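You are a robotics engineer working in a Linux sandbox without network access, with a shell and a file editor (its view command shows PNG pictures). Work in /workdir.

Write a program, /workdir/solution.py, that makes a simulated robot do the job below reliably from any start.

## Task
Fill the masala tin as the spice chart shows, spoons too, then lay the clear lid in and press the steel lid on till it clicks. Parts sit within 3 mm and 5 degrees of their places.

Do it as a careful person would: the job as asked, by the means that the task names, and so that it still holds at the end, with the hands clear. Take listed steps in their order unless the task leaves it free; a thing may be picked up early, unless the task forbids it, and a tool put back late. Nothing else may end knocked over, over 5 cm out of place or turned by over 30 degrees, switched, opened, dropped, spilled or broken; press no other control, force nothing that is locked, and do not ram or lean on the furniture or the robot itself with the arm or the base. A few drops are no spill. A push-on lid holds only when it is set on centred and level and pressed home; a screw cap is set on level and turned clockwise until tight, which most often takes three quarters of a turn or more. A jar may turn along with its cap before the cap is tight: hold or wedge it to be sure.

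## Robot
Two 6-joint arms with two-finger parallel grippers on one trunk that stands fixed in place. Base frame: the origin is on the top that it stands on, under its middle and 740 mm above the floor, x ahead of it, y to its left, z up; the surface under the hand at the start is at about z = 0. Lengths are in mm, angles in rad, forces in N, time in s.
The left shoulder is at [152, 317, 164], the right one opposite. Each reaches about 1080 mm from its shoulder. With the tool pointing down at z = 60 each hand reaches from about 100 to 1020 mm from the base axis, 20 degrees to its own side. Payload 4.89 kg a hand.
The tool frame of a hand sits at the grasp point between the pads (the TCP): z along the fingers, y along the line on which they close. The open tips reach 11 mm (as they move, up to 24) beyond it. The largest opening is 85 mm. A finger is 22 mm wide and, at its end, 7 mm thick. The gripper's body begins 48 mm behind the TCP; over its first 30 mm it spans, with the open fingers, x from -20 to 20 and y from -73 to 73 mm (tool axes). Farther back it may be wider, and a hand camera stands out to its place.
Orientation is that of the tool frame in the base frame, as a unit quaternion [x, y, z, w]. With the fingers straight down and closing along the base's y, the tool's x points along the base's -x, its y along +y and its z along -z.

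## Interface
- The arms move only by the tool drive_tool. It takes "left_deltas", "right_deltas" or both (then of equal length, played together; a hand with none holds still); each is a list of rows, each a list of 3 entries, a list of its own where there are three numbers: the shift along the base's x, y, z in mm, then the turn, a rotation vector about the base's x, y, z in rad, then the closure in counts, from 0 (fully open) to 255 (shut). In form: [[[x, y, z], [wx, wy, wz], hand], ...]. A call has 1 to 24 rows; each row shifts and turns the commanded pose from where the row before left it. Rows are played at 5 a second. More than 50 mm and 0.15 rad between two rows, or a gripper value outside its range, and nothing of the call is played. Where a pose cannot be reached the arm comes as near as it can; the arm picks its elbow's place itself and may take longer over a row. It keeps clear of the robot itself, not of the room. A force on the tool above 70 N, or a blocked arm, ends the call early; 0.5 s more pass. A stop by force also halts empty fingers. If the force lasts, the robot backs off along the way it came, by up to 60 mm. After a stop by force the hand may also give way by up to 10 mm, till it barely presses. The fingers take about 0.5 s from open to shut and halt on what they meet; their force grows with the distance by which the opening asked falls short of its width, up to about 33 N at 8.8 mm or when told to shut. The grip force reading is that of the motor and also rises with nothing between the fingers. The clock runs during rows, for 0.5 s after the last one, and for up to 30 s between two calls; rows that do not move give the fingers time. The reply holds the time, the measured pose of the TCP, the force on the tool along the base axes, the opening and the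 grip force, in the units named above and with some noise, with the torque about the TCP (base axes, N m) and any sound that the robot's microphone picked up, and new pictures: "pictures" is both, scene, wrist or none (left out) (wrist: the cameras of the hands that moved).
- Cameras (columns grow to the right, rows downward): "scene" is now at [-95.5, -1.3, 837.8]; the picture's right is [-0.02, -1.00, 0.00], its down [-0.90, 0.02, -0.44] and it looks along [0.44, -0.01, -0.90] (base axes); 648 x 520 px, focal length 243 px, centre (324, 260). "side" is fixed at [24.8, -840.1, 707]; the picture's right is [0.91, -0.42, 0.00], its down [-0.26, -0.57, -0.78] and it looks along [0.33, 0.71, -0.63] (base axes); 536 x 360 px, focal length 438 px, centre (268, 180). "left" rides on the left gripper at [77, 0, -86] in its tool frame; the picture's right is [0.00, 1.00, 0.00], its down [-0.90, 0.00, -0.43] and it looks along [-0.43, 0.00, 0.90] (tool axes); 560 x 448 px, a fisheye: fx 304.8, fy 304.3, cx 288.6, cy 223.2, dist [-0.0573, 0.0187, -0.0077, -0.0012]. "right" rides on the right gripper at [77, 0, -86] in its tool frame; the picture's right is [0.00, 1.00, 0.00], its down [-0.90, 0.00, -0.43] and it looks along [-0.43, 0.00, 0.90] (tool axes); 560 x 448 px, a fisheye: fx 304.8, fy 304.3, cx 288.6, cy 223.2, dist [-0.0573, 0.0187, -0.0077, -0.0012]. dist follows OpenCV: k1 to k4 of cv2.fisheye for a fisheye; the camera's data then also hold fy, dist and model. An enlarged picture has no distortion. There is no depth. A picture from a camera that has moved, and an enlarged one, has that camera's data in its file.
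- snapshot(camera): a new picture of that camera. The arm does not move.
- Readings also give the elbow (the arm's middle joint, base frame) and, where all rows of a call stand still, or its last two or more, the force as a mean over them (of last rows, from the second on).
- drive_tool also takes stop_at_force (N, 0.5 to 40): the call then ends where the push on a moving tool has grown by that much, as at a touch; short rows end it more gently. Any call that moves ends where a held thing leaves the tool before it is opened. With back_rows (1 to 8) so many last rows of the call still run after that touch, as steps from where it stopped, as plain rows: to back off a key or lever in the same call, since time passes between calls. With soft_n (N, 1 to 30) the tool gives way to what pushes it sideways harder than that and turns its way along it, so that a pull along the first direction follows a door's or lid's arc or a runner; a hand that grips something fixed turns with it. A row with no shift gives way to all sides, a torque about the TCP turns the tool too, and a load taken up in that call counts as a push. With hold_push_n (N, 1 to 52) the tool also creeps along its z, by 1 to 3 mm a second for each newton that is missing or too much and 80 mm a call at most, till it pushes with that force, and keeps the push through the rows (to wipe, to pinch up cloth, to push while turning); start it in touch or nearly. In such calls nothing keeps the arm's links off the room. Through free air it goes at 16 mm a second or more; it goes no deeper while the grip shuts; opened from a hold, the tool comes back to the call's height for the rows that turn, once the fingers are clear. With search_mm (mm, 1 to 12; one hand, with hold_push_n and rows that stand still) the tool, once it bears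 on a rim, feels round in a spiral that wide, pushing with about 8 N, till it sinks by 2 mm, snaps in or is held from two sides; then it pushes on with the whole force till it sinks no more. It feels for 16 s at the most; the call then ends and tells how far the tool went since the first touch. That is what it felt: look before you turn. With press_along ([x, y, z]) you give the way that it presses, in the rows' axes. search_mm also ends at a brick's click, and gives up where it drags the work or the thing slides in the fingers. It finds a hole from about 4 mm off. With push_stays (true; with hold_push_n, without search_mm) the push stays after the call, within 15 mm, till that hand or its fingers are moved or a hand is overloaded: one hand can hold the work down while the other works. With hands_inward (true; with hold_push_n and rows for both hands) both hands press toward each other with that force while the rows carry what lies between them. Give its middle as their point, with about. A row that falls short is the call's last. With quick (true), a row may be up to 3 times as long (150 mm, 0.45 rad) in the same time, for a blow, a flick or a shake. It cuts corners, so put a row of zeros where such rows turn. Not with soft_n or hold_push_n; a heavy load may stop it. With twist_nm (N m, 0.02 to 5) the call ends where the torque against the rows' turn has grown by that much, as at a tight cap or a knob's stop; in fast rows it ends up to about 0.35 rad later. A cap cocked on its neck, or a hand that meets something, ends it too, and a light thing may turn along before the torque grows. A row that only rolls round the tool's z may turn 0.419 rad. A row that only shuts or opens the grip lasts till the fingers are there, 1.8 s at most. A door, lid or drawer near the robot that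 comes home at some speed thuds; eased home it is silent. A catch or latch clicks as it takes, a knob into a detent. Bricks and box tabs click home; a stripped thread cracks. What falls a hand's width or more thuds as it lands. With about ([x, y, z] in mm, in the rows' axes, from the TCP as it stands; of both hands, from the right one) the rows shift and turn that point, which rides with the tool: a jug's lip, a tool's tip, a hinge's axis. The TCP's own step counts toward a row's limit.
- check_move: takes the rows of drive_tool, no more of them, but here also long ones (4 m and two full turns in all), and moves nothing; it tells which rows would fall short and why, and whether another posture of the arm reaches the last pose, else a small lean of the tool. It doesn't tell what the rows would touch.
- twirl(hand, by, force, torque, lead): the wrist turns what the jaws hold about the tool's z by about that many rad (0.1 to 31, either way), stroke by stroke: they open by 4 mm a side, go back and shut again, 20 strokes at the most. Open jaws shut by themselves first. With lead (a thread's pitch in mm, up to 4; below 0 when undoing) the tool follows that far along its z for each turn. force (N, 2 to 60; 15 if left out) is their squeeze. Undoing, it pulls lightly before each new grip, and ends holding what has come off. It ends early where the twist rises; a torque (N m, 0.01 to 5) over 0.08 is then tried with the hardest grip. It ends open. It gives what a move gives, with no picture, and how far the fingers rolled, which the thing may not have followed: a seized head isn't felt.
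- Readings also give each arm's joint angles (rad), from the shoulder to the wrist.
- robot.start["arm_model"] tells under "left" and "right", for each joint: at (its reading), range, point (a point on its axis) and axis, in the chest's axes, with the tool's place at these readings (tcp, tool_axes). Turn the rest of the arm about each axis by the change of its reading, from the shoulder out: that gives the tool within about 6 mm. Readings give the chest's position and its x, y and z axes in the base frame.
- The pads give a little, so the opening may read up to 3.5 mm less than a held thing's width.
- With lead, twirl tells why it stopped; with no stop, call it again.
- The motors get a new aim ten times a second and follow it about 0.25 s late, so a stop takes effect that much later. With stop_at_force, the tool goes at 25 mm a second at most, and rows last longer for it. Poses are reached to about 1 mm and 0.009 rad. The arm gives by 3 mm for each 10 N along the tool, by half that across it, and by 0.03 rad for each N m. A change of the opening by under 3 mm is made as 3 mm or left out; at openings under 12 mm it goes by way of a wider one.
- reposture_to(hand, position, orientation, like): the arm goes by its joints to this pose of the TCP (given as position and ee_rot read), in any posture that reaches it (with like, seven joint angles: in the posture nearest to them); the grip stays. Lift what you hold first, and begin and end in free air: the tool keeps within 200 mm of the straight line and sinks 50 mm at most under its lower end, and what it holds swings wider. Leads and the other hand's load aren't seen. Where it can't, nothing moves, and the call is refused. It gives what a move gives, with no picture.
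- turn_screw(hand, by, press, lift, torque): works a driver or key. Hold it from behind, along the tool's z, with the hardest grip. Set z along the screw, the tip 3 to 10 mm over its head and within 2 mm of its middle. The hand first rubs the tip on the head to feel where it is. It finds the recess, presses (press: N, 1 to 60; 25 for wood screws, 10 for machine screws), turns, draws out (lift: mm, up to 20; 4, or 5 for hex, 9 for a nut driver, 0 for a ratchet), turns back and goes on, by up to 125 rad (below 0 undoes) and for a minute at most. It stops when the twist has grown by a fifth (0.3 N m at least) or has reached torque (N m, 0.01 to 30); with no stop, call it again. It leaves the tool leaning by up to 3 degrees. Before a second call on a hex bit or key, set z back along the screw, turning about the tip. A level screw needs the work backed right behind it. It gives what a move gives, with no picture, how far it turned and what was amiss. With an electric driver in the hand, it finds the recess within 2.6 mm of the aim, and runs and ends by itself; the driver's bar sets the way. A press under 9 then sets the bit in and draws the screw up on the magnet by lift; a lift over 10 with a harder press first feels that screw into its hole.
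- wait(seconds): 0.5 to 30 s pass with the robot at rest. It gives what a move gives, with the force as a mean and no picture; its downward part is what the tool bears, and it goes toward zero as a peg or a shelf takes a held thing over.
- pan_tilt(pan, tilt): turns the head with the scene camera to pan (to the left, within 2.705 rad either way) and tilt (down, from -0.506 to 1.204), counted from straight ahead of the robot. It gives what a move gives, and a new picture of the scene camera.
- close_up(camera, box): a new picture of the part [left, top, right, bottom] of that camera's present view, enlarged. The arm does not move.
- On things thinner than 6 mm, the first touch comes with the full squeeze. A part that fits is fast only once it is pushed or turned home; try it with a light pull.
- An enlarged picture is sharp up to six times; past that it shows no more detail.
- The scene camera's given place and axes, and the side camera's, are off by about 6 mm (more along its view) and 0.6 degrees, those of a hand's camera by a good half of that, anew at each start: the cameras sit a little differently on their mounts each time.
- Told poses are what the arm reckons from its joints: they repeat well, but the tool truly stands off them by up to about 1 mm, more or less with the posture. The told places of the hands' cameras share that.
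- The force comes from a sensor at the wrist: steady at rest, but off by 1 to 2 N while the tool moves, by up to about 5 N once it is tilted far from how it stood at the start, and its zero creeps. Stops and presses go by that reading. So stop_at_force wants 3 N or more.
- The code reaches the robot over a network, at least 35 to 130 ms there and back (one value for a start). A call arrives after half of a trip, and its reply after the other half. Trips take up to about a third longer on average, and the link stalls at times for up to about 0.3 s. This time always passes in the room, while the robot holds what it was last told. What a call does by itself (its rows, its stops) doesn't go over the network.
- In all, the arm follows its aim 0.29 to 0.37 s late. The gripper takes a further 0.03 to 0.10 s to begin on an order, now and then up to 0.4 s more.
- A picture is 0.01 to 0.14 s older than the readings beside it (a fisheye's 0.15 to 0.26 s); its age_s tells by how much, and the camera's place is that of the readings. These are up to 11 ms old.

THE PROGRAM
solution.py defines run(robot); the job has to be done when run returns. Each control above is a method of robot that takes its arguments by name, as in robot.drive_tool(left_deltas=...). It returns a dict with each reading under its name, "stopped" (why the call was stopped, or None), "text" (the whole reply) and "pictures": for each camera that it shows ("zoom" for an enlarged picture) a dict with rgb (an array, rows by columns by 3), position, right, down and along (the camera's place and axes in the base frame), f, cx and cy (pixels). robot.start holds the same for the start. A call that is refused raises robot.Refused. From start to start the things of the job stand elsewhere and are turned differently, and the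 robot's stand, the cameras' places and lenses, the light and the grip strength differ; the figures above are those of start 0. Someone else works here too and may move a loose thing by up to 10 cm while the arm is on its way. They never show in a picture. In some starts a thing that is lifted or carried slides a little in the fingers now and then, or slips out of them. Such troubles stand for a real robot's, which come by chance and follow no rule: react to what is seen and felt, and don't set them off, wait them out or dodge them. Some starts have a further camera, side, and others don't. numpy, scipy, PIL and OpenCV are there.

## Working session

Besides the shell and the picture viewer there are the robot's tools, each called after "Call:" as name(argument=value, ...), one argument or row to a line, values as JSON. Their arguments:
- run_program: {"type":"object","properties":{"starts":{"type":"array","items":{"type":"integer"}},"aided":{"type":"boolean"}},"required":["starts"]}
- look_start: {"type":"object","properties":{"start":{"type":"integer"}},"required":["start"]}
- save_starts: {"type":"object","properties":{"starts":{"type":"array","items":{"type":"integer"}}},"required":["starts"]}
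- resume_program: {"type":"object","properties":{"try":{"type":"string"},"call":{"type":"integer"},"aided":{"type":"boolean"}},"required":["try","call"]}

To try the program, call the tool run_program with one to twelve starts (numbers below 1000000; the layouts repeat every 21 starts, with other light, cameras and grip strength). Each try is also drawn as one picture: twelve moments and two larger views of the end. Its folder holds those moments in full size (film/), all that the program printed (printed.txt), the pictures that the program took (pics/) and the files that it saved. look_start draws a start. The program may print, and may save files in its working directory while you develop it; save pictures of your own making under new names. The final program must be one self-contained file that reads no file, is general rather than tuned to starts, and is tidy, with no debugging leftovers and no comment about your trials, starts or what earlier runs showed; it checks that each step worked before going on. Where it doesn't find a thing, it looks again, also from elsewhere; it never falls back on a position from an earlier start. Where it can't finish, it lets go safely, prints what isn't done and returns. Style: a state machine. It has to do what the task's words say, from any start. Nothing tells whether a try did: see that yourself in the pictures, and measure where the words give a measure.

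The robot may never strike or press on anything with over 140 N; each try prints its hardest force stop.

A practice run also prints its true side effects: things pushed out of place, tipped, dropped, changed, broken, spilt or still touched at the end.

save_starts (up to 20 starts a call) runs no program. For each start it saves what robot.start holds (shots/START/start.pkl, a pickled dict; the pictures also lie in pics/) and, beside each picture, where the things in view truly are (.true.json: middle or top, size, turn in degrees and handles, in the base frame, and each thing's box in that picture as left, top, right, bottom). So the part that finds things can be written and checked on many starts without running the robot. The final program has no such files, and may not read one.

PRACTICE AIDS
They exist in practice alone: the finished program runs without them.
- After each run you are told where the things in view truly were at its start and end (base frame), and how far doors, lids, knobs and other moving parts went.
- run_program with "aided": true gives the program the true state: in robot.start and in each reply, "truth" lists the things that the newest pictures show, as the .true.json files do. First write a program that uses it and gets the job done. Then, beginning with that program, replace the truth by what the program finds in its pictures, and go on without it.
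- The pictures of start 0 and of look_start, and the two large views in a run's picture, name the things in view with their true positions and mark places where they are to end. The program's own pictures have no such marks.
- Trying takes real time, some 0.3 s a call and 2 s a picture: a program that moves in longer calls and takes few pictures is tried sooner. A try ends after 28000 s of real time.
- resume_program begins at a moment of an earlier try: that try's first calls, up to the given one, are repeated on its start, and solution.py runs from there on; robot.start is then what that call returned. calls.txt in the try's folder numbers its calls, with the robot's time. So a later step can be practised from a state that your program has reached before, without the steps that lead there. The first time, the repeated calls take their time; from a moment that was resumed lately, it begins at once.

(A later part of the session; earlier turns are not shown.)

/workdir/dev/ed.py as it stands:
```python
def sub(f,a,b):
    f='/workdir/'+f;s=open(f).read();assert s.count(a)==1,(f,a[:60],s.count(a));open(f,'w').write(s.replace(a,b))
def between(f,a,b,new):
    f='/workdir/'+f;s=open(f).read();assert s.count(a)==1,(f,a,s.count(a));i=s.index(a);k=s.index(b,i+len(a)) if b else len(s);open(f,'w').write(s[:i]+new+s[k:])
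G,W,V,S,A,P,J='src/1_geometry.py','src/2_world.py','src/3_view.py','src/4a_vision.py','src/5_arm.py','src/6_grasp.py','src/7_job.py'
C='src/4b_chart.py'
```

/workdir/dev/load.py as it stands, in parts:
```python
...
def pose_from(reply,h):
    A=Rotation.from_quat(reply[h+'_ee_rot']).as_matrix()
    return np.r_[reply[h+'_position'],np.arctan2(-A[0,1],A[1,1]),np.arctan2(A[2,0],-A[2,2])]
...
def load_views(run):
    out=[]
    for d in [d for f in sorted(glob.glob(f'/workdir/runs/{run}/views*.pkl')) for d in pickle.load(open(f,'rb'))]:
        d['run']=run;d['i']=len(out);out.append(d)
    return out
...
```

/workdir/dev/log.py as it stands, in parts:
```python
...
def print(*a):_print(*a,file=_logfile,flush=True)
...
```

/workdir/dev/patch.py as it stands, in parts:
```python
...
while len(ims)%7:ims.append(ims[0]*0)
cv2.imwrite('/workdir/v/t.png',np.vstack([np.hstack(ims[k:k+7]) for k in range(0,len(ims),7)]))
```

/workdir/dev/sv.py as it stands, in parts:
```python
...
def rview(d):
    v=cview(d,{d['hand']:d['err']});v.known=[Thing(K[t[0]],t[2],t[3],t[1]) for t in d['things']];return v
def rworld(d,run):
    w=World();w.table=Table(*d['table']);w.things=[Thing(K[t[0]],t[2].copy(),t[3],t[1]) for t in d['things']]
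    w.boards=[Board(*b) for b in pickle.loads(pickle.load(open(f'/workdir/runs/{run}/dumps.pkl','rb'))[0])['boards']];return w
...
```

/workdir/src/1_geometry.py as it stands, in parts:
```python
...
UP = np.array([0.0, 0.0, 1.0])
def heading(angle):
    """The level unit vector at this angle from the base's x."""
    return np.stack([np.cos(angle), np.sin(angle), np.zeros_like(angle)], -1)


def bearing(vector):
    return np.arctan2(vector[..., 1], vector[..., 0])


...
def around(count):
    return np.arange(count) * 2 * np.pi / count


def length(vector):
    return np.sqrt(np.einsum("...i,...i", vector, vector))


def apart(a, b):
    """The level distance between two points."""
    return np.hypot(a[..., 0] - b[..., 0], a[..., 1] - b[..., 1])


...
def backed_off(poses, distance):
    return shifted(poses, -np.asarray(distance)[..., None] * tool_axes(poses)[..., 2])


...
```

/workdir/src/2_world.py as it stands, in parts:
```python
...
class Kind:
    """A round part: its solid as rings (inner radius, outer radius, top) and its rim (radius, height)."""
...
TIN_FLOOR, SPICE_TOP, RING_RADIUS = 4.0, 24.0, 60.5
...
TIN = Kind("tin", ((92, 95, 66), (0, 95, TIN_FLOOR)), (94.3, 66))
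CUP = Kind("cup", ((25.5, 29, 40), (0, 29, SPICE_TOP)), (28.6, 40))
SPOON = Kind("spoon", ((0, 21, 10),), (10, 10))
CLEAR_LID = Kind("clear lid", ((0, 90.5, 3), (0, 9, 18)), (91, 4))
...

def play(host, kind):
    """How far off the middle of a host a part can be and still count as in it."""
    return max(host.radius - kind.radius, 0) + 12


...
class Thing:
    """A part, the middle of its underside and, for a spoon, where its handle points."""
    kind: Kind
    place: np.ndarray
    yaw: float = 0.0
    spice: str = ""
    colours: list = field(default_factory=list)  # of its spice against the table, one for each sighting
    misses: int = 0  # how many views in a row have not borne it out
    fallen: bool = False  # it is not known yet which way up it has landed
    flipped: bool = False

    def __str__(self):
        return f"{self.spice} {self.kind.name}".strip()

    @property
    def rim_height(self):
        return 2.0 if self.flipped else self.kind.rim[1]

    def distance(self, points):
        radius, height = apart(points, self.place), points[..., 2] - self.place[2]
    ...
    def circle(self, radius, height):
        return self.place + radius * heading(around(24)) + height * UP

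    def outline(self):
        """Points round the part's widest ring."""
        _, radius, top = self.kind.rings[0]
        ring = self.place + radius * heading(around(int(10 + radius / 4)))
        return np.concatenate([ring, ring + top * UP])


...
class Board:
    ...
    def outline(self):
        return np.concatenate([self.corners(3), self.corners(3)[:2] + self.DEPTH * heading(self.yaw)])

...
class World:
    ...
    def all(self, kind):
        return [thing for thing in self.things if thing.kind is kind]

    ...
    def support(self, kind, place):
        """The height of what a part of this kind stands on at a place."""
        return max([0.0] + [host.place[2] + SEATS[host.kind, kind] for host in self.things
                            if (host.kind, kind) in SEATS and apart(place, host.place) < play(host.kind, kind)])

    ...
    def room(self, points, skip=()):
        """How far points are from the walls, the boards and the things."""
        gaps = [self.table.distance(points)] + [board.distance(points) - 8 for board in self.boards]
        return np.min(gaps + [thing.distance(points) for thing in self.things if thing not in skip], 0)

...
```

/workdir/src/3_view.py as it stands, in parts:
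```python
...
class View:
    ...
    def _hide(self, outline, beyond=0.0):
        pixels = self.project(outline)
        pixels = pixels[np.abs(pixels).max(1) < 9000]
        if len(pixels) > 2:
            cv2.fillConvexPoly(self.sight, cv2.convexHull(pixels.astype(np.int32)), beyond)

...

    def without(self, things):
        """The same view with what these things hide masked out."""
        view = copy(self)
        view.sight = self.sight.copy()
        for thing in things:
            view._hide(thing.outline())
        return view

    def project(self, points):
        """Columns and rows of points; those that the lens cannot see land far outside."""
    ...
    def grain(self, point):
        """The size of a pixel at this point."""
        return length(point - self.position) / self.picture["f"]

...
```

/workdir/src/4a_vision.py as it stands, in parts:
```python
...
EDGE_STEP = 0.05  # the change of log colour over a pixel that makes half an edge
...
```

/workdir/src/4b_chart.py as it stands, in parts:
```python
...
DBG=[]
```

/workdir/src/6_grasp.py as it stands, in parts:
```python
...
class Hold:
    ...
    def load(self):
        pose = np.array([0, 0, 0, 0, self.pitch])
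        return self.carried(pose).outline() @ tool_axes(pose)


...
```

Call:
run_program(
  starts=[34,35,38,39,41,45],
  aided=true,
)

```text
start 34: the program ran to its end; ended at 594 s after 432 calls; force stops 0; side effects: none; picture: runs/043_start34/film.png
truly, at the start (base frame, mm): masala tin middle [317.0, -99.0, 33.0], turned -70.0 degrees; salt cup middle [134.0, -209.0, 20.0], turned 91.0 degrees; turmeric cup middle [498.0, -136.0, 20.0], turned 74.0 degrees; mustard cup middle [335.0, 93.0, 20.0], turned -73.0 degrees; coriander cup middle [128.0, -113.0, 20.0], turned -62.0 degrees; chilli cup middle [213.0, 56.0, 20.0], turned 106.0 degrees; cardamom cup middle [482.0, -239.0, 20.0], turned 12.0 degrees; cumin cup middle [456.0, 29.0, 20.0], turned 136.0 degrees; spice spoon middle [295.0, 172.0, 5.0], turned -31.0 degrees; spice spoon middle [412.0, 161.0, 5.0], turned 75.0 degrees; clear inner lid middle [59.0, 174.0, 9.0], turned -72.0 degrees; masala tin lid middle [388.0, -482.0, 18.0], turned 169.0 degrees; masala tin leaflet middle [579.0, 290.0, 133.0], turned -79.0 degrees; spice chart middle [687.0, -163.0, 133.0], turned -79.0 degrees
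truly, at the end (base frame, mm): 
mustard cup r 71 w 58 ->r 63 moved 12 24.0 0
turmeric cup r 115 w 58 ->r 125 moved 11 32.0 42
coriander cup r 79 w 58 ->r 58 moved 53 32.0 87
chilli cup r 73 w 58 ->r 63 moved 10 72.0 30
cumin cup r 113 w 58 ->r 133 moved 19 20.0 0
cardamom cup r 113 w 58 ->r 60 moved 53 97.0 0
JUDGE incomplete truth
closed False troubles [] tries

start 35: the program ran to its end; ended at 487 s after 329 calls; force stops 0; side effects: none; picture: runs/043_start35/film.png
truly, at the start (base frame, mm): masala tin middle [321.0, 69.0, 33.0], turned -106.0 degrees; salt cup middle [108.0, -9.0, 20.0], turned 21.0 degrees; turmeric cup middle [119.0, 88.0, 20.0], turned 9.0 degrees; mustard cup middle [502.0, 284.0, 20.0], turned 155.0 degrees; coriander cup middle [267.0, 245.0, 20.0], turned -119.0 degrees; chilli cup middle [369.0, 252.0, 20.0], turned -98.0 degrees; cardamom cup middle [469.0, -43.0, 20.0], turned -67.0 degrees; cumin cup middle [484.0, 193.0, 20.0], turned 13.0 degrees; spice spoon middle [502.0, 86.0, 5.0], turned -23.0 degrees; spice spoon middle [539.0, 454.0, 5.0], turned 18.0 degrees; clear inner lid middle [366.0, 488.0, 9.0], turned -77.0 degrees; masala tin lid middle [140.0, -224.0, 18.0], turned -161.0 degrees; spice chart middle [605.0, -174.0, 133.0], turned -101.0 degrees; masala tin leaflet middle [699.0, 258.0, 133.0], turned -107.0 degrees
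truly, at the end (base frame, mm): masala tin middle [321.0, 69.0, 33.0], turned -106.0 degrees; salt cup middle [324.0, 71.0, 24.0], turned -38.0 degrees; turmeric cup middle [277.0, 84.0, 32.0], turned 75.0 degrees; mustard cup middle [284.0, 18.0, 24.0], turned 177.0 degrees; coriander cup middle [360.0, -64.0, 20.0], turned 148.0 degrees; chilli cup middle [379.0, 55.0, 24.0], turned -113.0 degrees; cardamom cup middle [363.0, 114.0, 24.0], turned -35.0 degrees; cumin cup middle [281.0, 186.0, 20.0], turned -27.0 degrees; spice spoon middle [502.0, 86.0, 5.0], turned -23.0 degrees; spice spoon middle [539.0, 454.0, 5.0], turned 18.0 degrees; clear inner lid middle [366.0, 488.0, 9.0], turned -77.0 degrees; masala tin lid middle [140.0, -224.0, 18.0], turned -161.0 degrees
mustard cup r 91 w 58 ->r 91 moved 0 86.0 0
turmeric cup r 91 w 58 ->r 90 moved 0 86.0 0
coriander cup r 93 w 58 ->r 139 moved 45 20.0 0
cumin cup r 100 w 58 ->r 123 moved 23 20.0 0
JUDGE salt 3.6 ring [ 1.5 78.1  7.4 15.2 63.2  1.2] yaw -12.4 spoons [(125.6, 79, 5.0), (428.6, 120, 5.0)] lids [(421.4, 9.0), (344.4, 18.0)] tilts [('turmeric cup', 87)]
closed False troubles [] tries

start 38: the program ran to its end; ended at 447 s after 310 calls; force stops 0; side effects: none; picture: runs/043_start38/film.png
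truly, at the start (base frame, mm): masala tin middle [329.0, 96.0, 33.0], turned -94.0 degrees; salt cup middle [374.0, -198.0, 20.0], turned 79.0 degrees; turmeric cup middle [92.0, -34.0, 20.0], turned 4.0 degrees; mustard cup middle [504.0, 351.0, 20.0], turned 66.0 degrees; coriander cup middle [183.0, 200.0, 20.0], turned 169.0 degrees; chilli cup middle [316.0, 248.0, 20.0], turned -162.0 degrees; cardamom cup middle [465.0, -76.0, 20.0], turned 60.0 degrees; cumin cup middle [411.0, 245.0, 20.0], turned 155.0 degrees; spice spoon middle [303.0, 333.0, 5.0], turned -30.0 degrees; spice spoon middle [373.0, 367.0, 5.0], turned 19.0 degrees; clear inner lid middle [324.0, 539.0, 9.0], turned 96.0 degrees; masala tin lid middle [153.0, -253.0, 18.0], turned -174.0 degrees; spice chart middle [645.0, -41.0, 133.0], turned -97.0 degrees; masala tin leaflet middle [663.0, 359.0, 133.0], turned -94.0 degrees
truly, at the end (base frame, mm): 
mustard cup r 92 w 58 ->r 60 moved 32 98.0 0
turmeric cup r 104 w 58 ->r 271 moved 192 20.0 0
coriander cup r 87 w 58 ->r 180 moved 260 20.0 0
cumin cup r 96 w 58 ->r 170 moved 139 20.0 0
cardamom cup r 91 w 58 ->r 217 moved 260 20.0 0
JUDGE incomplete truth
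closed False troubles [] tries

start 39: the program crashed; ended at 366 s after 256 calls; force stops 0; side effects: none; picture: runs/043_start39/film.png
truly, at the start (base frame, mm): masala tin middle [320.0, 129.0, 33.0], turned -102.0 degrees; salt cup middle [119.0, 56.0, 20.0], turned -131.0 degrees; turmeric cup middle [485.0, 141.0, 20.0], turned 137.0 degrees; mustard cup middle [530.0, 294.0, 20.0], turned -14.0 degrees; coriander cup middle [246.0, 327.0, 20.0], turned -48.0 degrees; chilli cup middle [114.0, 157.0, 20.0], turned -118.0 degrees; cardamom cup middle [332.0, -67.0, 20.0], turned -103.0 degrees; cumin cup middle [439.0, -79.0, 20.0], turned -2.0 degrees; spice spoon middle [467.0, 353.0, 5.0], turned -140.0 degrees; spice spoon middle [527.0, 524.0, 5.0], turned -60.0 degrees; clear inner lid middle [270.0, 516.0, 9.0], turned 39.0 degrees; masala tin lid middle [234.0, -251.0, 18.0], turned -104.0 degrees; masala tin leaflet middle [691.0, 324.0, 133.0], turned -101.0 degrees; spice chart middle [601.0, -183.0, 133.0], turned -111.0 degrees
truly, at the end (base frame, mm): masala tin middle [320.0, 129.0, 33.0], turned -102.0 degrees; salt cup middle [323.0, 133.0, 24.0], turned -54.0 degrees; turmeric cup middle [167.0, 160.0, 20.0], turned 148.0 degrees; mustard cup middle [292.0, 96.0, 32.0], turned -40.0 degrees; coriander cup middle [365.0, 13.0, 32.0], turned -118.0 degrees; chilli cup middle [108.0, 156.0, 20.0], turned -119.0 degrees; cardamom cup middle [332.0, -67.0, 20.0], turned -103.0 degrees; cumin cup middle [439.0, -79.0, 20.0], turned -2.0 degrees; spice spoon middle [467.0, 353.0, 5.0], turned -140.0 degrees; spice spoon middle [527.0, 524.0, 5.0], turned -60.0 degrees; clear inner lid middle [270.0, 516.0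, 9.0], turned 39.0 degrees; masala tin lid middle [234.0, -251.0, 18.0], turned -104.0 degrees
mustard cup r 90 w 58 ->r 90 moved 1 86.0 0
turmeric cup r 109 w 58 ->r 156 moved 46 20.0 0
coriander cup r 96 w 58 ->r 125 moved 29 32.0 60
closed False troubles ['the fingers met something on the way to the chilli cup'] tries 
Traceback (most recent call last):
  File "solution.py", line 2106, in run
    job.run()
    ~~~~~~~^^
  File "solution.py", line 1430, in run
    state = getattr(self, state.name.lower())()
  File "solution.py", line 2045, in g
    try:return f(self)
               ~^^^^^^
  File "solution.py", line 1637, in choose
    self.bind_parts()
    ~~~~~~~~~~~~~~~^^
  File "solution.py", line 1655, in bind_parts
    step.thing = next(cup for cup in self.world.all(CUP) if cup.spice == step.spice)
                 ~~~~^^^^^^^^^^^^^^^^^^^^^^^^^^^^^^^^^^^^^^^^^^^^^^^^^^^^^^^^^^^^^^^
StopIteration

start 41: the program ran to its end; ended at 465 s after 346 calls; force stops 0; side effects: none; picture: runs/043_start41/film.png
truly, at the start (base frame, mm): masala tin middle [331.0, -90.0, 33.0], turned -91.0 degrees; salt cup middle [366.0, -262.0, 20.0], turned 112.0 degrees; turmeric cup middle [70.0, -145.0, 20.0], turned 89.0 degrees; mustard cup middle [331.0, 95.0, 20.0], turned 145.0 degrees; coriander cup middle [499.0, -70.0, 20.0], turned -162.0 degrees; chilli cup middle [151.0, -98.0, 20.0], turned -5.0 degrees; cardamom cup middle [489.0, 66.0, 20.0], turned -85.0 degrees; cumin cup middle [488.0, -168.0, 20.0], turned 74.0 degrees; spice spoon middle [415.0, 54.0, 5.0], turned 71.0 degrees; spice spoon middle [488.0, 363.0, 5.0], turned 65.0 degrees; clear inner lid middle [151.0, 177.0, 9.0], turned 51.0 degrees; masala tin lid middle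 [297.0, -448.0, 18.0], turned -85.0 degrees; masala tin leaflet middle [675.0, 146.0, 133.0], turned -95.0 degrees; spice chart middle [651.0, -230.0, 133.0], turned -95.0 degrees
truly, at the end (base frame, mm): masala tin middle [331.0, -90.0, 33.0], turned -91.0 degrees; salt cup middle [333.0, -91.0, 24.0], turned 143.0 degrees; turmeric cup middle [201.0, -50.0, 28.0], turned 72.0 degrees; mustard cup middle [297.0, -136.0, 24.0], turned 26.0 degrees; coriander cup middle [356.0, -145.0, 24.0], turned 120.0 degrees; chilli cup middle [392.0, -93.0, 36.0], turned -61.0 degrees; cardamom cup middle [404.0, 15.0, 20.0], turned -6.0 degrees; cumin cup middle [311.0, -31.0, 24.0], turned 160.0 degrees; spice spoon middle [418.0, 61.0, 5.0], turned 74.0 degrees; spice spoon middle [488.0, 363.0, 5.0], turned 65.0 degrees; clear inner lid middle [151.0, 177.0, 9.0], turned 51.0 degrees; masala tin lid middle [297.0, -448.0, 18.0], turned -85.0 degrees
mustard cup r 67 w 58 ->r 54 moved 13 24.0 0
turmeric cup r 96 w 58 ->r 135 moved 40 28.0 87
chilli cup r 81 w 58 ->r 61 moved 21 36.0 59
cumin cup r 85 w 58 ->r 62 moved 25 24.0 0
cardamom cup r 100 w 58 ->r 128 moved 28 20.0 0
JUDGE salt 2.2 ring [ 6.5  3.6  4.2 76.6  3.1 67.7] yaw -9.0 spoons [(162.7, 173, 5.0), (472.5, 164, 5.0)] lids [(322.0, 9.0), (359.6, 18.0)] tilts [('turmeric cup', 87), ('chilli cup', 59)]
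closed False troubles [] tries

start 45: the program ran to its end; ended at 506 s after 387 calls; force stops 0; side effects: none; picture: runs/043_start45/film.png
truly, at the start (base frame, mm): masala tin middle [331.0, 136.0, 33.0], turned 171.0 degrees; salt cup middle [368.0, -52.0, 20.0], turned -60.0 degrees; turmeric cup middle [136.0, 87.0, 20.0], turned 75.0 degrees; mustard cup middle [513.0, 319.0, 20.0], turned 83.0 degrees; coriander cup middle [180.0, 245.0, 20.0], turned 160.0 degrees; chilli cup middle [298.0, 338.0, 20.0], turned -19.0 degrees; cardamom cup middle [251.0, -29.0, 20.0], turned -134.0 degrees; cumin cup middle [114.0, 3.0, 20.0], turned -112.0 degrees; spice spoon middle [528.0, 449.0, 5.0], turned 25.0 degrees; spice spoon middle [440.0, 314.0, 5.0], turned -160.0 degrees; clear inner lid middle [330.0, 583.0, 9.0], turned 9.0 degrees; masala tin lid middle [141.0, -189.0, 18.0], turned 172.0 degrees; spice chart middle [592.0, -114.0, 133.0], turned -110.0 degrees; masala tin leaflet middle [683.0, 342.0, 133.0], turned -103.0 degrees
truly, at the end (base frame, mm): masala tin middle [356.0, 136.0, 33.0], turned 173.0 degrees; salt cup middle [357.0, 136.0, 24.0], turned -41.0 degrees; turmeric cup middle [233.0, 117.0, 28.0], turned 171.0 degrees; mustard cup middle [251.0, 41.0, 20.0], turned 100.0 degrees; coriander cup middle [378.0, 79.0, 36.0], turned 154.0 degrees; chilli cup middle [502.0, 104.0, 28.0], turned -92.0 degrees; cardamom cup middle [452.0, 237.0, 20.0], turned -90.0 degrees; cumin cup middle [324.0, 183.0, 32.0], turned -174.0 degrees; spice spoon middle [528.0, 449.0, 5.0], turned 25.0 degrees; spice spoon middle [440.0, 314.0, 5.0], turned -160.0 degrees; clear inner lid middle [330.0, 583.0, 9.0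], turned 9.0 degrees; masala tin lid middle [141.0, -189.0, 18.0], turned 172.0 degrees
mustard cup r 92 w 58 ->r 124 moved 33 20.0 0
turmeric cup r 97 w 58 ->r 134 moved 41 28.0 87
coriander cup r 80 w 58 ->r 61 moved 19 37.0 56
chilli cup r 93 w 58 ->r 162 moved 69 28.0 87
cumin cup r 74 w 58 ->r 56 moved 26 32.0 87
cardamom cup r 105 w 58 ->r 139 moved 35 20.0 0
JUDGE salt 1.0 ring [89.2  1.  82.6 68.9 13.2 79.3] yaw -8.2 spoons [(340.6, 123, 5.0), (188.2, -62, 5.0)] lids [(447.8, 9.0), (389.7, 18.0)] tilts [('turmeric cup', 87), ('coriander cup', 56), ('chilli cup', 87), ('cumin cup', 87)]
closed False troubles [] tries
```

```bash
cd /workdir/dev && cat > t_tip0.py <<'E'
from sv import *
S=[]
for r in sorted(glob.glob('/workdir/runs/043_*')):
    r=os.path.basename(r);V=load_views(r);G={}
    for d in V:
        if d['state'] in('wide','near'):G.setdefault(d['step'],[]).append(d)
    for n,g in G.items():
        t=[[t for t in d['truth'] if t['name']==n] for d in g];t=[x[0] for x in t if x]
        if t[0]['centre']==t[-1]['centre']:S.append((r,n,t[-1],g))
        else:print('moving',r,n,[x['centre'] for x in t[:4]])
pickle.dump(S,open('tip.pkl','wb'))
rows=[]
for r,n,t,g in S:
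    if t['tilt']>3:
        row=[]
        for d in g:
            v=rview(d);p=v.project(np.array(t['centre']));s=50/v.grain(np.array(t['centre']))
            row.append(cv2.resize(cv2.getRectSubPix(v.picture['rgb'][...,::-1].copy(),(int(2*s),)*2,tuple(map(float,p))),(150,150)))
        while len(row)<8:row.append(row[0]*0)
        row=np.hstack(row);cv2.putText(row,f"{r[-2:]} {n[:4]} {t['tilt']}",(2,14),0,.5,(0,0,255),2);rows.append(row)
cv2.imwrite('/workdir/v/t.png',np.vstack(rows));print(len(S),len(rows))
E
python3 t_tip0.py
```

```text
29 10
```

View /workdir/v/t.png

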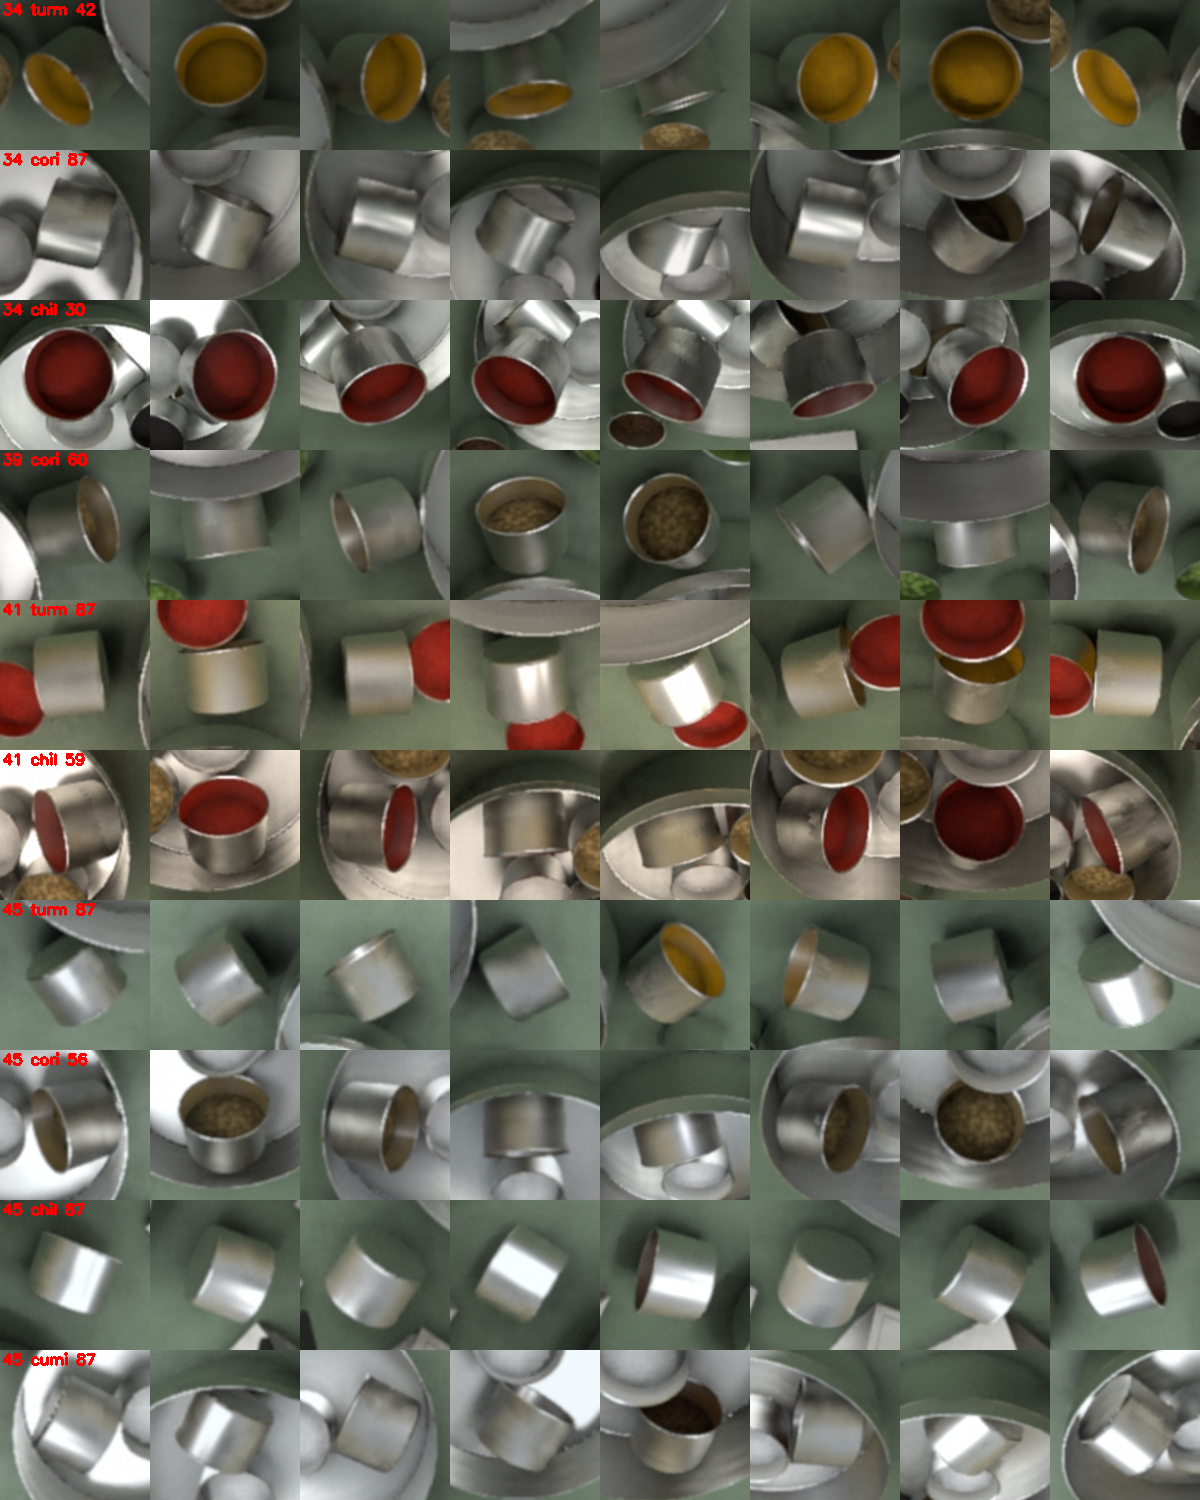

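```bash
cd /workdir/dev && cat ../src/4b_chart.py | sed -n 1,40p; cat > ../src/4c_tipped.py <<'E'


# ---------------------------------------------------------------------------------- a cup that has tipped

CUP_SPOKES = heading(around(16))
CUP_CIRCLES = np.array([radius * CUP_SPOKES + (height - CUP.height / 2) * UP  # its mouth, its foot and its spice
                        for radius, height in (CUP.rim, (27, 0), (26.3, SPICE_TOP))])


def edge_picture(view, blur):
    """The edges of a whole picture, in the form that edge_field gives them, as two channels."""
    colours = cv2.GaussianBlur(view.log, None, 0.8)
    slopes = np.gradient(colours, axis=1) + 1j * np.gradient(colours, axis=0)
    edges = (slopes ** 2).mean(-1) / ((np.abs(slopes) ** 2).mean(-1) + EDGE_STEP ** 2) * (view.sight > 1000)
    return cv2.GaussianBlur(np.dstack([edges.real, edges.imag]).astype(np.float32), None, blur)


def rate_lies(views, pictures, lies):
    """How well the edges bear out a cup; a lie is its middle, and the x and y of the rotation vector that tips it."""
    axes = Rotation.from_rotvec(np.pad(lies[:, 3:], ((0, 0), (0, 1)))).as_matrix()
    points = lies[:, None, :3] + CUP_CIRCLES.reshape(-1, 3) @ axes.transpose(0, 2, 1)
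    scores = 0
    for view, picture in zip(views, pictures):
        rays = np.einsum("ni,nij->nj", view.position - lies[:, :3], axes)[:, None, None] - CUP_CIRCLES
        shown = ((rays * CUP_SPOKES).sum(-1) > 0) | (rays[..., 2] * CUP_CIRCLES[..., 2] > 0)
        at_mouth = CUP_CIRCLES[2] + rays[:, 2] * (CUP.height - SPICE_TOP) / np.maximum(rays[:, 2, :, 2:], 1)
        shown[:, 2] = apart(at_mouth, UP) < 25
        pixels = view.project(points).astype(np.float32)
        edges, spots = (pairs.view(np.complex64).reshape(shown.shape)
                        for pairs in (cv2.remap(picture, pixels, None, cv2.INTER_LINEAR), pixels))
        along = np.roll(spots, 1, -1) - np.roll(spots, -1, -1) + 1e-6
        fits = -(edges * along.conj() / along).real - 0.2
        scores += (shown * fits * np.abs(along)).sum((1, 2)) * view.grain(lies[:, :3]) / (4 * np.pi * CUP.radius)
    return scores / len(views)


def fit_cup(views, world, centre, reach, random):
    """The cup near a centre that these views show, however it lies, and how well they bear it out."""
    count = 12 * reach ** 2
    tilts, spread = np.arccos(random.uniform(-0.1, 1.1, count).clip(max=1)), np.array([1, 1, 1.5, 0.04, 0.04])
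    places = centre * [1, 1, 0] + reach * np.sqrt(random.random((count, 1))) * heading(random.uniform(-np.pi, np.pi, count))
    off_tin = apart(places, world.all(TIN)[0].place)
    places[:, 2] = (CUP.height / 2 * np.abs(np.cos(tilts)) + 27 * np.sin(tilts)
                    + (off_tin < TIN.radius) * (TIN_FLOOR + random.uniform(-50, 62, count).clip(0)))
    lies = np.column_stack([places, tilts[:, None] * heading(random.uniform(-np.pi, np.pi, count))[:, :2]])
    for blur, kept, copies in ((3.5, 600, 30), (2.5, 200, 40), (1.8, 80, 60), (1.2, 30, 100), (0.8, 10, 200), (0.5, 1, 1)):
        lies, pictures = lies[world.room(lies[:, :3]) > 16], [edge_picture(view, blur) for view in views]
        scores = np.concatenate([rate_lies(views, pictures, part) for part in np.array_split(lies, len(lies) // 2000 + 1)])
        best = lies[np.argsort(-scores)[:kept]]
        lies = np.repeat(best, copies, 0) + random.normal(size=(len(best) * copies, 5)) * spread * 0.8 * blur
        lies[::3, 3:] *= 1 - np.pi / length(lies[::3, 3:])[:, None]  # the same with mouth and foot changed over
    axis = Rotation.from_rotvec([*best[0, 3:], 0]).apply(UP)
    return Thing(CUP, best[0, :3] - CUP.height / 2 * UP, bearing(axis), tilt=np.arccos(axis[2])), scores.max()
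E
python3 - <<'E'
from ed import *
sub(W,'''    flipped: bool = False
''','''    flipped: bool = False
    tilt: float = 0.0  # of a cup toward its yaw; its place is then as if it stood upright about the same middle
''')
E
cat > t_tip.py <<'E'
from sv import *
import time
np.set_printoptions(suppress=True,precision=1,linewidth=220)
rows=[];rng=np.random.default_rng(1)
for r,n,t,g in pickle.load(open('tip.pkl','rb')):
    if t['centre'][2]>95:continue
    if len(sys.argv)>1 and t['tilt']<3:continue
    w=rworld(g[0],r);V=[rview(d) for d in g];c=np.array(t['centre'])
    p=pose_from(g[0]['readings'],g[0]['hand']);at=backed_off(p,-130)[:3]
    w.things+=[Thing(CUP,np.array(o['centre'])-20*UP) for o in g[0]['truth'] if 'cup' in o['name'] and o['name']!=n]
    out=[];t0=time.time()
    for vs,cen,reach in ((V[:4],at,95),(V[4:],c+[20,20,0],95)):
        if not vs:continue
        f,s=fit_cup(vs,w,cen,reach,rng);out.append('%s tilt %3.0f yaw %4.0f s %.2f'%(f.place+20*UP-c,np.degrees(f.tilt),np.degrees(f.yaw),s))
    print(r[-2:],n[:4],t['tilt'],'off %.0f'%apart(at,c),' | '.join(out),'%.0fs'%(time.time()-t0))
E
python3 t_tip.py
```

```text
# ---------------------------------------------------------------------------------- reading the chart

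CHART_WIDTH, LEAFLET_WIDTH = 300.0, 420.0
CHART_MIDDLE, CHART_RING, CHART_DISC = 139.5, 84.0, 38.0
SPICE_COLOURS = {
    "salt": (180, 182, 182), "chilli": (141, 43, 34), "coriander": (154, 136, 91), "mustard": (38, 33, 34),
    "turmeric": (167, 130, 24), "cumin": (92, 66, 44), "cardamom": (96, 122, 59)}


def name_spices(colours, weights=1):
    """The spice for each of seven log colours, judged against each other."""
    known, colours = np.log(np.array(list(SPICE_COLOURS.values())) + 8), np.array(colours)
    offsets = (colours - colours.mean(0))[:, None] - (known - known.mean(0))
    costs = length(tint(offsets)) ** 2 + 0.5 * offsets.mean(-1) ** 2
    return [list(SPICE_COLOURS)[index] for index in linear_sum_assignment((costs.T * weights).T)[1]]


def sheet_fit(view, width, feet, yaw, inset):
    """For each foot, how much whiter all four edges of a sheet that stands there are inside than outside."""
    sheet = Board(width, np.zeros(3), yaw)
    whiteness, seen = [], True
    for margin in (-inset, inset):
        corners = sheet.corners(margin)
        border = np.linspace(corners, np.roll(corners, 1, 0), 10)[1:-1].reshape(-1, 3)
        colours, plain = view.sample(feet[:, None] + border)
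        whiteness.append(colours.min(-1))
        seen &= plain
    edges = (np.tanh((whiteness[0] - whiteness[1]) / 0.4) * seen).reshape(len(feet), -1, 4).mean(1)
    return (edges.mean(1) + edges.min(1)) / 2


def fit_board(views, board, rise=0):
    """The board lined up closely with its sheet's edges; rise makes up for a camera that is not calibrated."""
    for step in (7, 5, 3, 2, 1):
        feet = board.foot + step * np.array(list(product(range(-2, 3), range(-2, 3), range(-rise, rise + 1))))
        yaws = board.yaw + step * np.linspace(-0.007, 0.007, 5)
        scores = np.array([sum(sheet_fit(view, board.width, feet, yaw, step + 1) for view in views) for yaw in yaws])
        turn, index = np.unravel_index(np.argmax(scores), scores.shape)
34 must 0 off 12 [ 0.7 -0.7 -1.8] tilt 175 yaw  -42 s 0.70 3s
34 turm 42 off 12 [-0.9 -0.5 -0.4] tilt  43 yaw -169 s 0.62 | [-0.8 -0.2 -0.5] tilt  42 yaw -167 s 0.64 5s
34 cori 87 off 53 [-59.3 -60.8  12.3] tilt  11 yaw  -23 s 0.35 | [ 0.8 -0.5 -1.8] tilt  88 yaw  134 s 0.36 5s
34 chil 30 off 9 [ 0.4  0.8 -0.3] tilt  31 yaw   35 s 0.83 | [0.5 0.8 0.2] tilt  31 yaw   35 s 0.65 4s
34 cumi 0 off 19 [ 0.2 -1.2 -2.9] tilt 177 yaw  -79 s 0.68 3s
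35 must 0 off 1 [-0.6 -1.  -1.8] tilt 177 yaw -109 s 0.67 3s
35 turm 0 off 1 [ 0.6  0.8 -0.9] tilt   1 yaw  -31 s 0.71 3s
35 cori 0 off 45 [0.2 0.7 0.5] tilt   2 yaw   48 s 0.65 3s
35 cumi 0 off 23 [ 0.7  1.  -1.9] tilt 176 yaw   23 s 0.64 3s
38 turm 0 off 192 [109.  152.6  -3.1] tilt   5 yaw -118 s 0.84 3s
38 cori 0 off 260 [ 164.6 -146.4   11.2] tilt  89 yaw  113 s 0.27 3s
38 cumi 0 off 138 [-142.8  -38.8    9.8] tilt  43 yaw  125 s 0.55 2s
38 card 0 off 260 [-83.8 246.5  65.7] tilt   1 yaw  111 s 0.87 2s
39 must 0 off 1 [-0.3 -0.4 -2.1] tilt 177 yaw  -84 s 0.70 3s
39 turm 0 off 46 [ 2.2  2.5 -0.9] tilt  10 yaw -131 s 0.84 3s
39 cori 60 off 28 [ 0.6 -0.3 -0.6] tilt  60 yaw  -65 s 0.42 | [ 0.3  0.2 -0.1] tilt  59 yaw  -64 s 0.44 5s
41 must 0 off 13 [-0.2 -0.3 -3.4] tilt   1 yaw   11 s 0.81 3s
41 turm 87 off 41 [-0.4 -0.4 -0.4] tilt  88 yaw -173 s 0.49 | [-0.5  0.4 -1. ] tilt  88 yaw -173 s 0.36 5s
41 chil 59 off 20 [-0.2  0.  -1.7] tilt  60 yaw  169 s 0.52 | [ 1.8 -0.3  0.9] tilt 119 yaw  -11 s 0.47 5s
41 cumi 0 off 26 [ 0.9  1.3 -2. ] tilt 176 yaw   62 s 0.65 3s
41 card 0 off 28 [0.2 0.6 1.3] tilt   2 yaw   92 s 0.70 3s
45 must 0 off 32 [ 1.   1.5 -3.3] tilt 175 yaw   61 s 0.68 3s
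45 turm 87 off 40 [ 0.1 -0.4 -0.8] tilt  87 yaw -131 s 0.27 | [ 0.1 -0.7 -0.6] tilt  87 yaw -133 s 0.37 5s
45 cori 56 off 19 [ 0.2  0.5 -1.6] tilt  58 yaw  107 s 0.47 | [ 0.9  0.1 -2.2] tilt  59 yaw  107 s 0.38 5s
45 chil 87 off 68 [ 1.6  1.  -2.4] tilt  87 yaw   -4 s 0.40 | [ 1.  1. -1.] tilt  87 yaw   -5 s 0.39 5s
45 cumi 87 off 27 [ 0.7  0.1 -4. ] tilt  87 yaw  -87 s 0.25 | [ 1.1 -0.2 -1.6] tilt  89 yaw  -88 s 0.29 5s
45 card 0 off 35 [-0.1 -0.5  1.1] tilt   2 yaw  -29 s 0.70 3s
```

```bash
cd /workdir/dev && cat > ../src/4c_tipped.py <<'E'


# ---------------------------------------------------------------------------------- a cup that may have tipped

CUP_SPOKES = heading(around(16))
CUP_CIRCLES = np.array([radius * CUP_SPOKES + height * UP - CUP_MIDDLE  # its mouth, its foot and its spice
                        for radius, height in (CUP.rim, (CUP_FOOT, 0), (26.3, SPICE_TOP))])


def edge_picture(view, blur):
    """The edges of a whole picture, as edge_field gives them, in two channels; and what is seen in a third."""
    colours, seen = cv2.GaussianBlur(view.log, None, 0.8), view.sight > 1000
    slopes = np.gradient(colours, axis=1) + 1j * np.gradient(colours, axis=0)
    edges = (slopes ** 2).mean(-1) / ((np.abs(slopes) ** 2).mean(-1) + EDGE_STEP ** 2) * seen
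    return cv2.GaussianBlur(np.dstack([edges.real, edges.imag, seen]).astype(np.float32), None, blur)


def rate_lies(view, picture, lies):
    """How well the edges bear out a cup; a lie is its middle, then x and y of the rotation vector that tips it."""
    axes = Rotation.from_rotvec(np.pad(lies[:, 3:], ((0, 0), (0, 1)))).as_matrix()
    rays = np.einsum("ni,nij->nj", view.position - lies[:, :3], axes)[:, None, None] - CUP_CIRCLES
    shown = ((rays * CUP_SPOKES).sum(-1) > 0) | (rays[..., 2] * CUP_CIRCLES[..., 2] > 0)
    to_mouth = (CUP.height - SPICE_TOP) / np.maximum(rays[:, 2, :, 2:], 1)
    shown[:, 2] = apart(CUP_CIRCLES[2] + to_mouth * rays[:, 2], UP) < 25
    pixels = view.project(lies[:, None, :3] + CUP_CIRCLES.reshape(-1, 3) @ axes.transpose(0, 2, 1))
    edges = cv2.remap(picture, pixels.astype(np.float32), None, cv2.INTER_LINEAR).reshape(rays.shape)
    spots = (pixels @ [1, 1j]).reshape(shown.shape)
    along = np.roll(spots, 1, -1) - np.roll(spots, -1, -1) + 1e-6
    fits = -((edges @ [1, 1j, 0]) * along.conj() / along).real - 0.2 * edges[..., 2]
    return (shown * fits * np.abs(along)).sum((1, 2)) * view.grain(lies[:, :3]) / (4 * np.pi * CUP.radius)


def random_lies(world, centre, reach, random):
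    """Lies of a cup that rests on the table or on the tin's floor, or is perched in the tin or on its rim."""
    count = 12 * reach ** 2
    ways, tilts = heading(random.uniform(-np.pi, np.pi, (2, count))), np.arccos(random.uniform(-0.2, 1.05, count).clip(0.05, 1))
    middles = centre + reach * np.sqrt(random.random((count, 1))) * ways[0]
    over = apart(middles, world.all(TIN)[0].place) < TIN.radius
    middles[:, 2] = middle_height(tilts) + over * (TIN_FLOOR + random.uniform(-60, 62, count).clip(0))
    return np.column_stack([middles, tilts[:, None] * ways[1, :, :2]])


def fit_cup(views, world, centre, random):
    """A cup near a centre that these views show and the world does not hold, however it lies."""
    others = [thing for thing in world.things if thing.kind is not TIN]
    views = [view.without(world.boards, rims=others) for view in views]
    lies = random_lies(world, centre, 95, random)
    for blur, kept, copies in ((3.5, 600, 30), (2.5, 200, 40), (1.8, 80, 60), (1.2, 30, 100), (0.8, 10, 200), (0.5, 1, 1)):
        lies = lies[(world.room(lies[:, :3]) > 16) & (length(lies[:, 3:]) < np.pi / 2 + 0.02 * blur)]
        if not len(lies) or len(views) < 2:
            return None
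        batches, pictures = np.array_split(lies, len(lies) // 2000 + 1), [edge_picture(view, blur) for view in views]
        scores = np.mean([np.concatenate([rate_lies(view, picture, batch) for batch in batches])
                          for view, picture in zip(views, pictures)], 0)
        best = lies[np.argsort(-scores)[:kept]]
        lies = random.normal(np.repeat(best, copies, 0), blur * np.array([0.8, 0.8, 1.2, 0.03, 0.03]))
        lies[::3, 3:] *= 1 - np.pi / length(lies[::3, 3:])[:, None]  # with mouth and foot changed over
    place, tilt, yaw = best[0, :3] - CUP_MIDDLE, length(best[0, 3:]), bearing(best[0, 3:]) - np.pi / 2
    DBG.append((scores.max(), place.copy(), tilt))
    if tilt < 0.3 and place[2] < world.support(CUP, place) + 3.5:
        place[2], tilt = world.support(CUP, place), 0.0
    return Thing(CUP, place, yaw, tilt=tilt * (tilt > 0.1)) if scores.max() > 0.2 + 0.2 * np.cos(tilt) else None
E
python3 - <<'E'
from ed import *
sub(W,'''def play(host, kind):''','''def middle_height(tilt):
    """How high the middle of a tilted cup is over what it rests on."""
    return CUP.height / 2 * np.cos(tilt) + CUP_FOOT * np.sin(tilt)


def play(host, kind):''')
sub(W,'''SPOON = Kind(''','''CUP_FOOT, CUP_MIDDLE = 27.0, CUP.height / 2 * UP
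SPOON = Kind(''')
sub(V,'''    def without(self, things):
        """The same view with what these things hide masked out."""''','''    def without(self, things, rims=()):
        """The same view with what these things hide masked out, and what lies within the rims of others."""''')
sub(V,'''            view._hide(thing.outline())
''','''            view._hide(thing.outline())
        for thing in rims:
            view._hide(thing.circle(thing.kind.radius + 3, thing.rim_height))
''')
E
cat > t_tip.py <<'E'
from sv import *
import time
np.set_printoptions(suppress=True,precision=1,linewidth=220)
rows=[];rng=np.random.default_rng(1)
for r,n,t,g in pickle.load(open('tip.pkl','rb')):
    if t['tilt']<3:continue
    w=rworld(g[0],r);V=[rview(d) for d in g];c=np.array(t['centre'])
    w.things=[x for x in w.things if x.kind is not CUP or x.place[2]==0]+[Thing(CUP,np.array(o['centre'])-20*UP) for o in g[0]['truth'] if 'cup' in o['name'] and o['name']!=n]
    out=[];t0=time.time();tin=w.all(TIN)[0].place
    bad=[Thing(Kind('x',((0,36,70),),(1,1)),np.array(o['centre'])-35*UP) for o in g[0]['truth'] if o['tilt']>3]
    for vs,cen in (([v.without([b for b in bad if apart(b.place,c)>1]) for v in V[4:]],c+[20,20,0]),([v.without(bad) for v in V[4:]],c),([v.without(bad) for v in V[4:]],tin)):
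        f=fit_cup(vs,w,cen,rng);s,p,tilt=DBG[-1];out.append('%s tilt %3.0f s %.2f %s'%(p+20*UP-c,np.degrees(tilt),s,f and round(np.degrees(f.yaw))))
    print(r[-2:],n[:4],t['tilt'],' | '.join(out),'%.0fs'%(time.time()-t0))
E
python3 t_tip.py
```

```text
34 turm 42 [-1.1 -0.3 -0.7] tilt  43 s 0.62 -167 | [9.7 0.7 1. ] tilt  85 s 0.02 None | [195.1  29.6  12. ] tilt  35 s 0.10 None 8s
34 cori 87 [ 1.  -0.3 -2.3] tilt  88 s 0.36 -226 | [13.  -2.5 38.2] tilt  65 s 0.07 None | [16.1 -5.4 -0.3] tilt  90 s 0.06 None 8s
34 chil 30 [-0.1  0.4  0.9] tilt  30 s 0.37 None | [  0.3  25.4 -45.5] tilt  88 s 0.11 None | [ -1.9  28.2 -46.5] tilt  88 s 0.10 None 7s
39 cori 60 [0.2 0.3 0.3] tilt  59 s 0.44 -63 | [ -5.7  11.4 -12.5] tilt  87 s 0.02 None | [-30.9  66.1  -1.7] tilt  57 s 0.08 None 9s
41 turm 87 [-0.6  0.3 -1.1] tilt  87 s 0.32 -173 | [92.7 -1.7 12.5] tilt  45 s 0.06 None | [205.7  -3.7  16.9] tilt  35 s 0.12 None 8s
41 chil 59 [ 1.   0.2 -1.2] tilt  61 s 0.41 -189 | [-43.2 -57.1  24.2] tilt  33 s 0.13 None | [-42.6 -56.9  24.7] tilt  34 s 0.13 None 8s
45 turm 87 [-0.2 -0.4 -0.9] tilt  87 s 0.37 -134 | [ 4.3  2.5 -2.3] tilt  79 s 0.02 None | [207.3   8.5  13.3] tilt  35 s 0.13 None 9s
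45 cori 56 [ 1.1  0.6 -1.5] tilt  58 s 0.39 -252 | [ -6.6 -10.2   0. ] tilt  78 s 0.04 None | [-6.4 -9.9 -0. ] tilt  77 s 0.04 None 8s
45 chil 87 [ 0.9  0.8 -0.7] tilt  86 s 0.34 -5 | [15.9 -1.3 -6.7] tilt  83 s 0.03 None | [-232.6  -14.1   55.9] tilt  15 s 0.12 None 8s
45 cumi 87 [ 0.9 -0.3 -1.9] tilt  88 s 0.28 -88 | [ 3.6 -5.9 -2.1] tilt  78 s 0.03 None | [ 89.8 -54.8   3.1] tilt  63 s 0.10 None 8s
```

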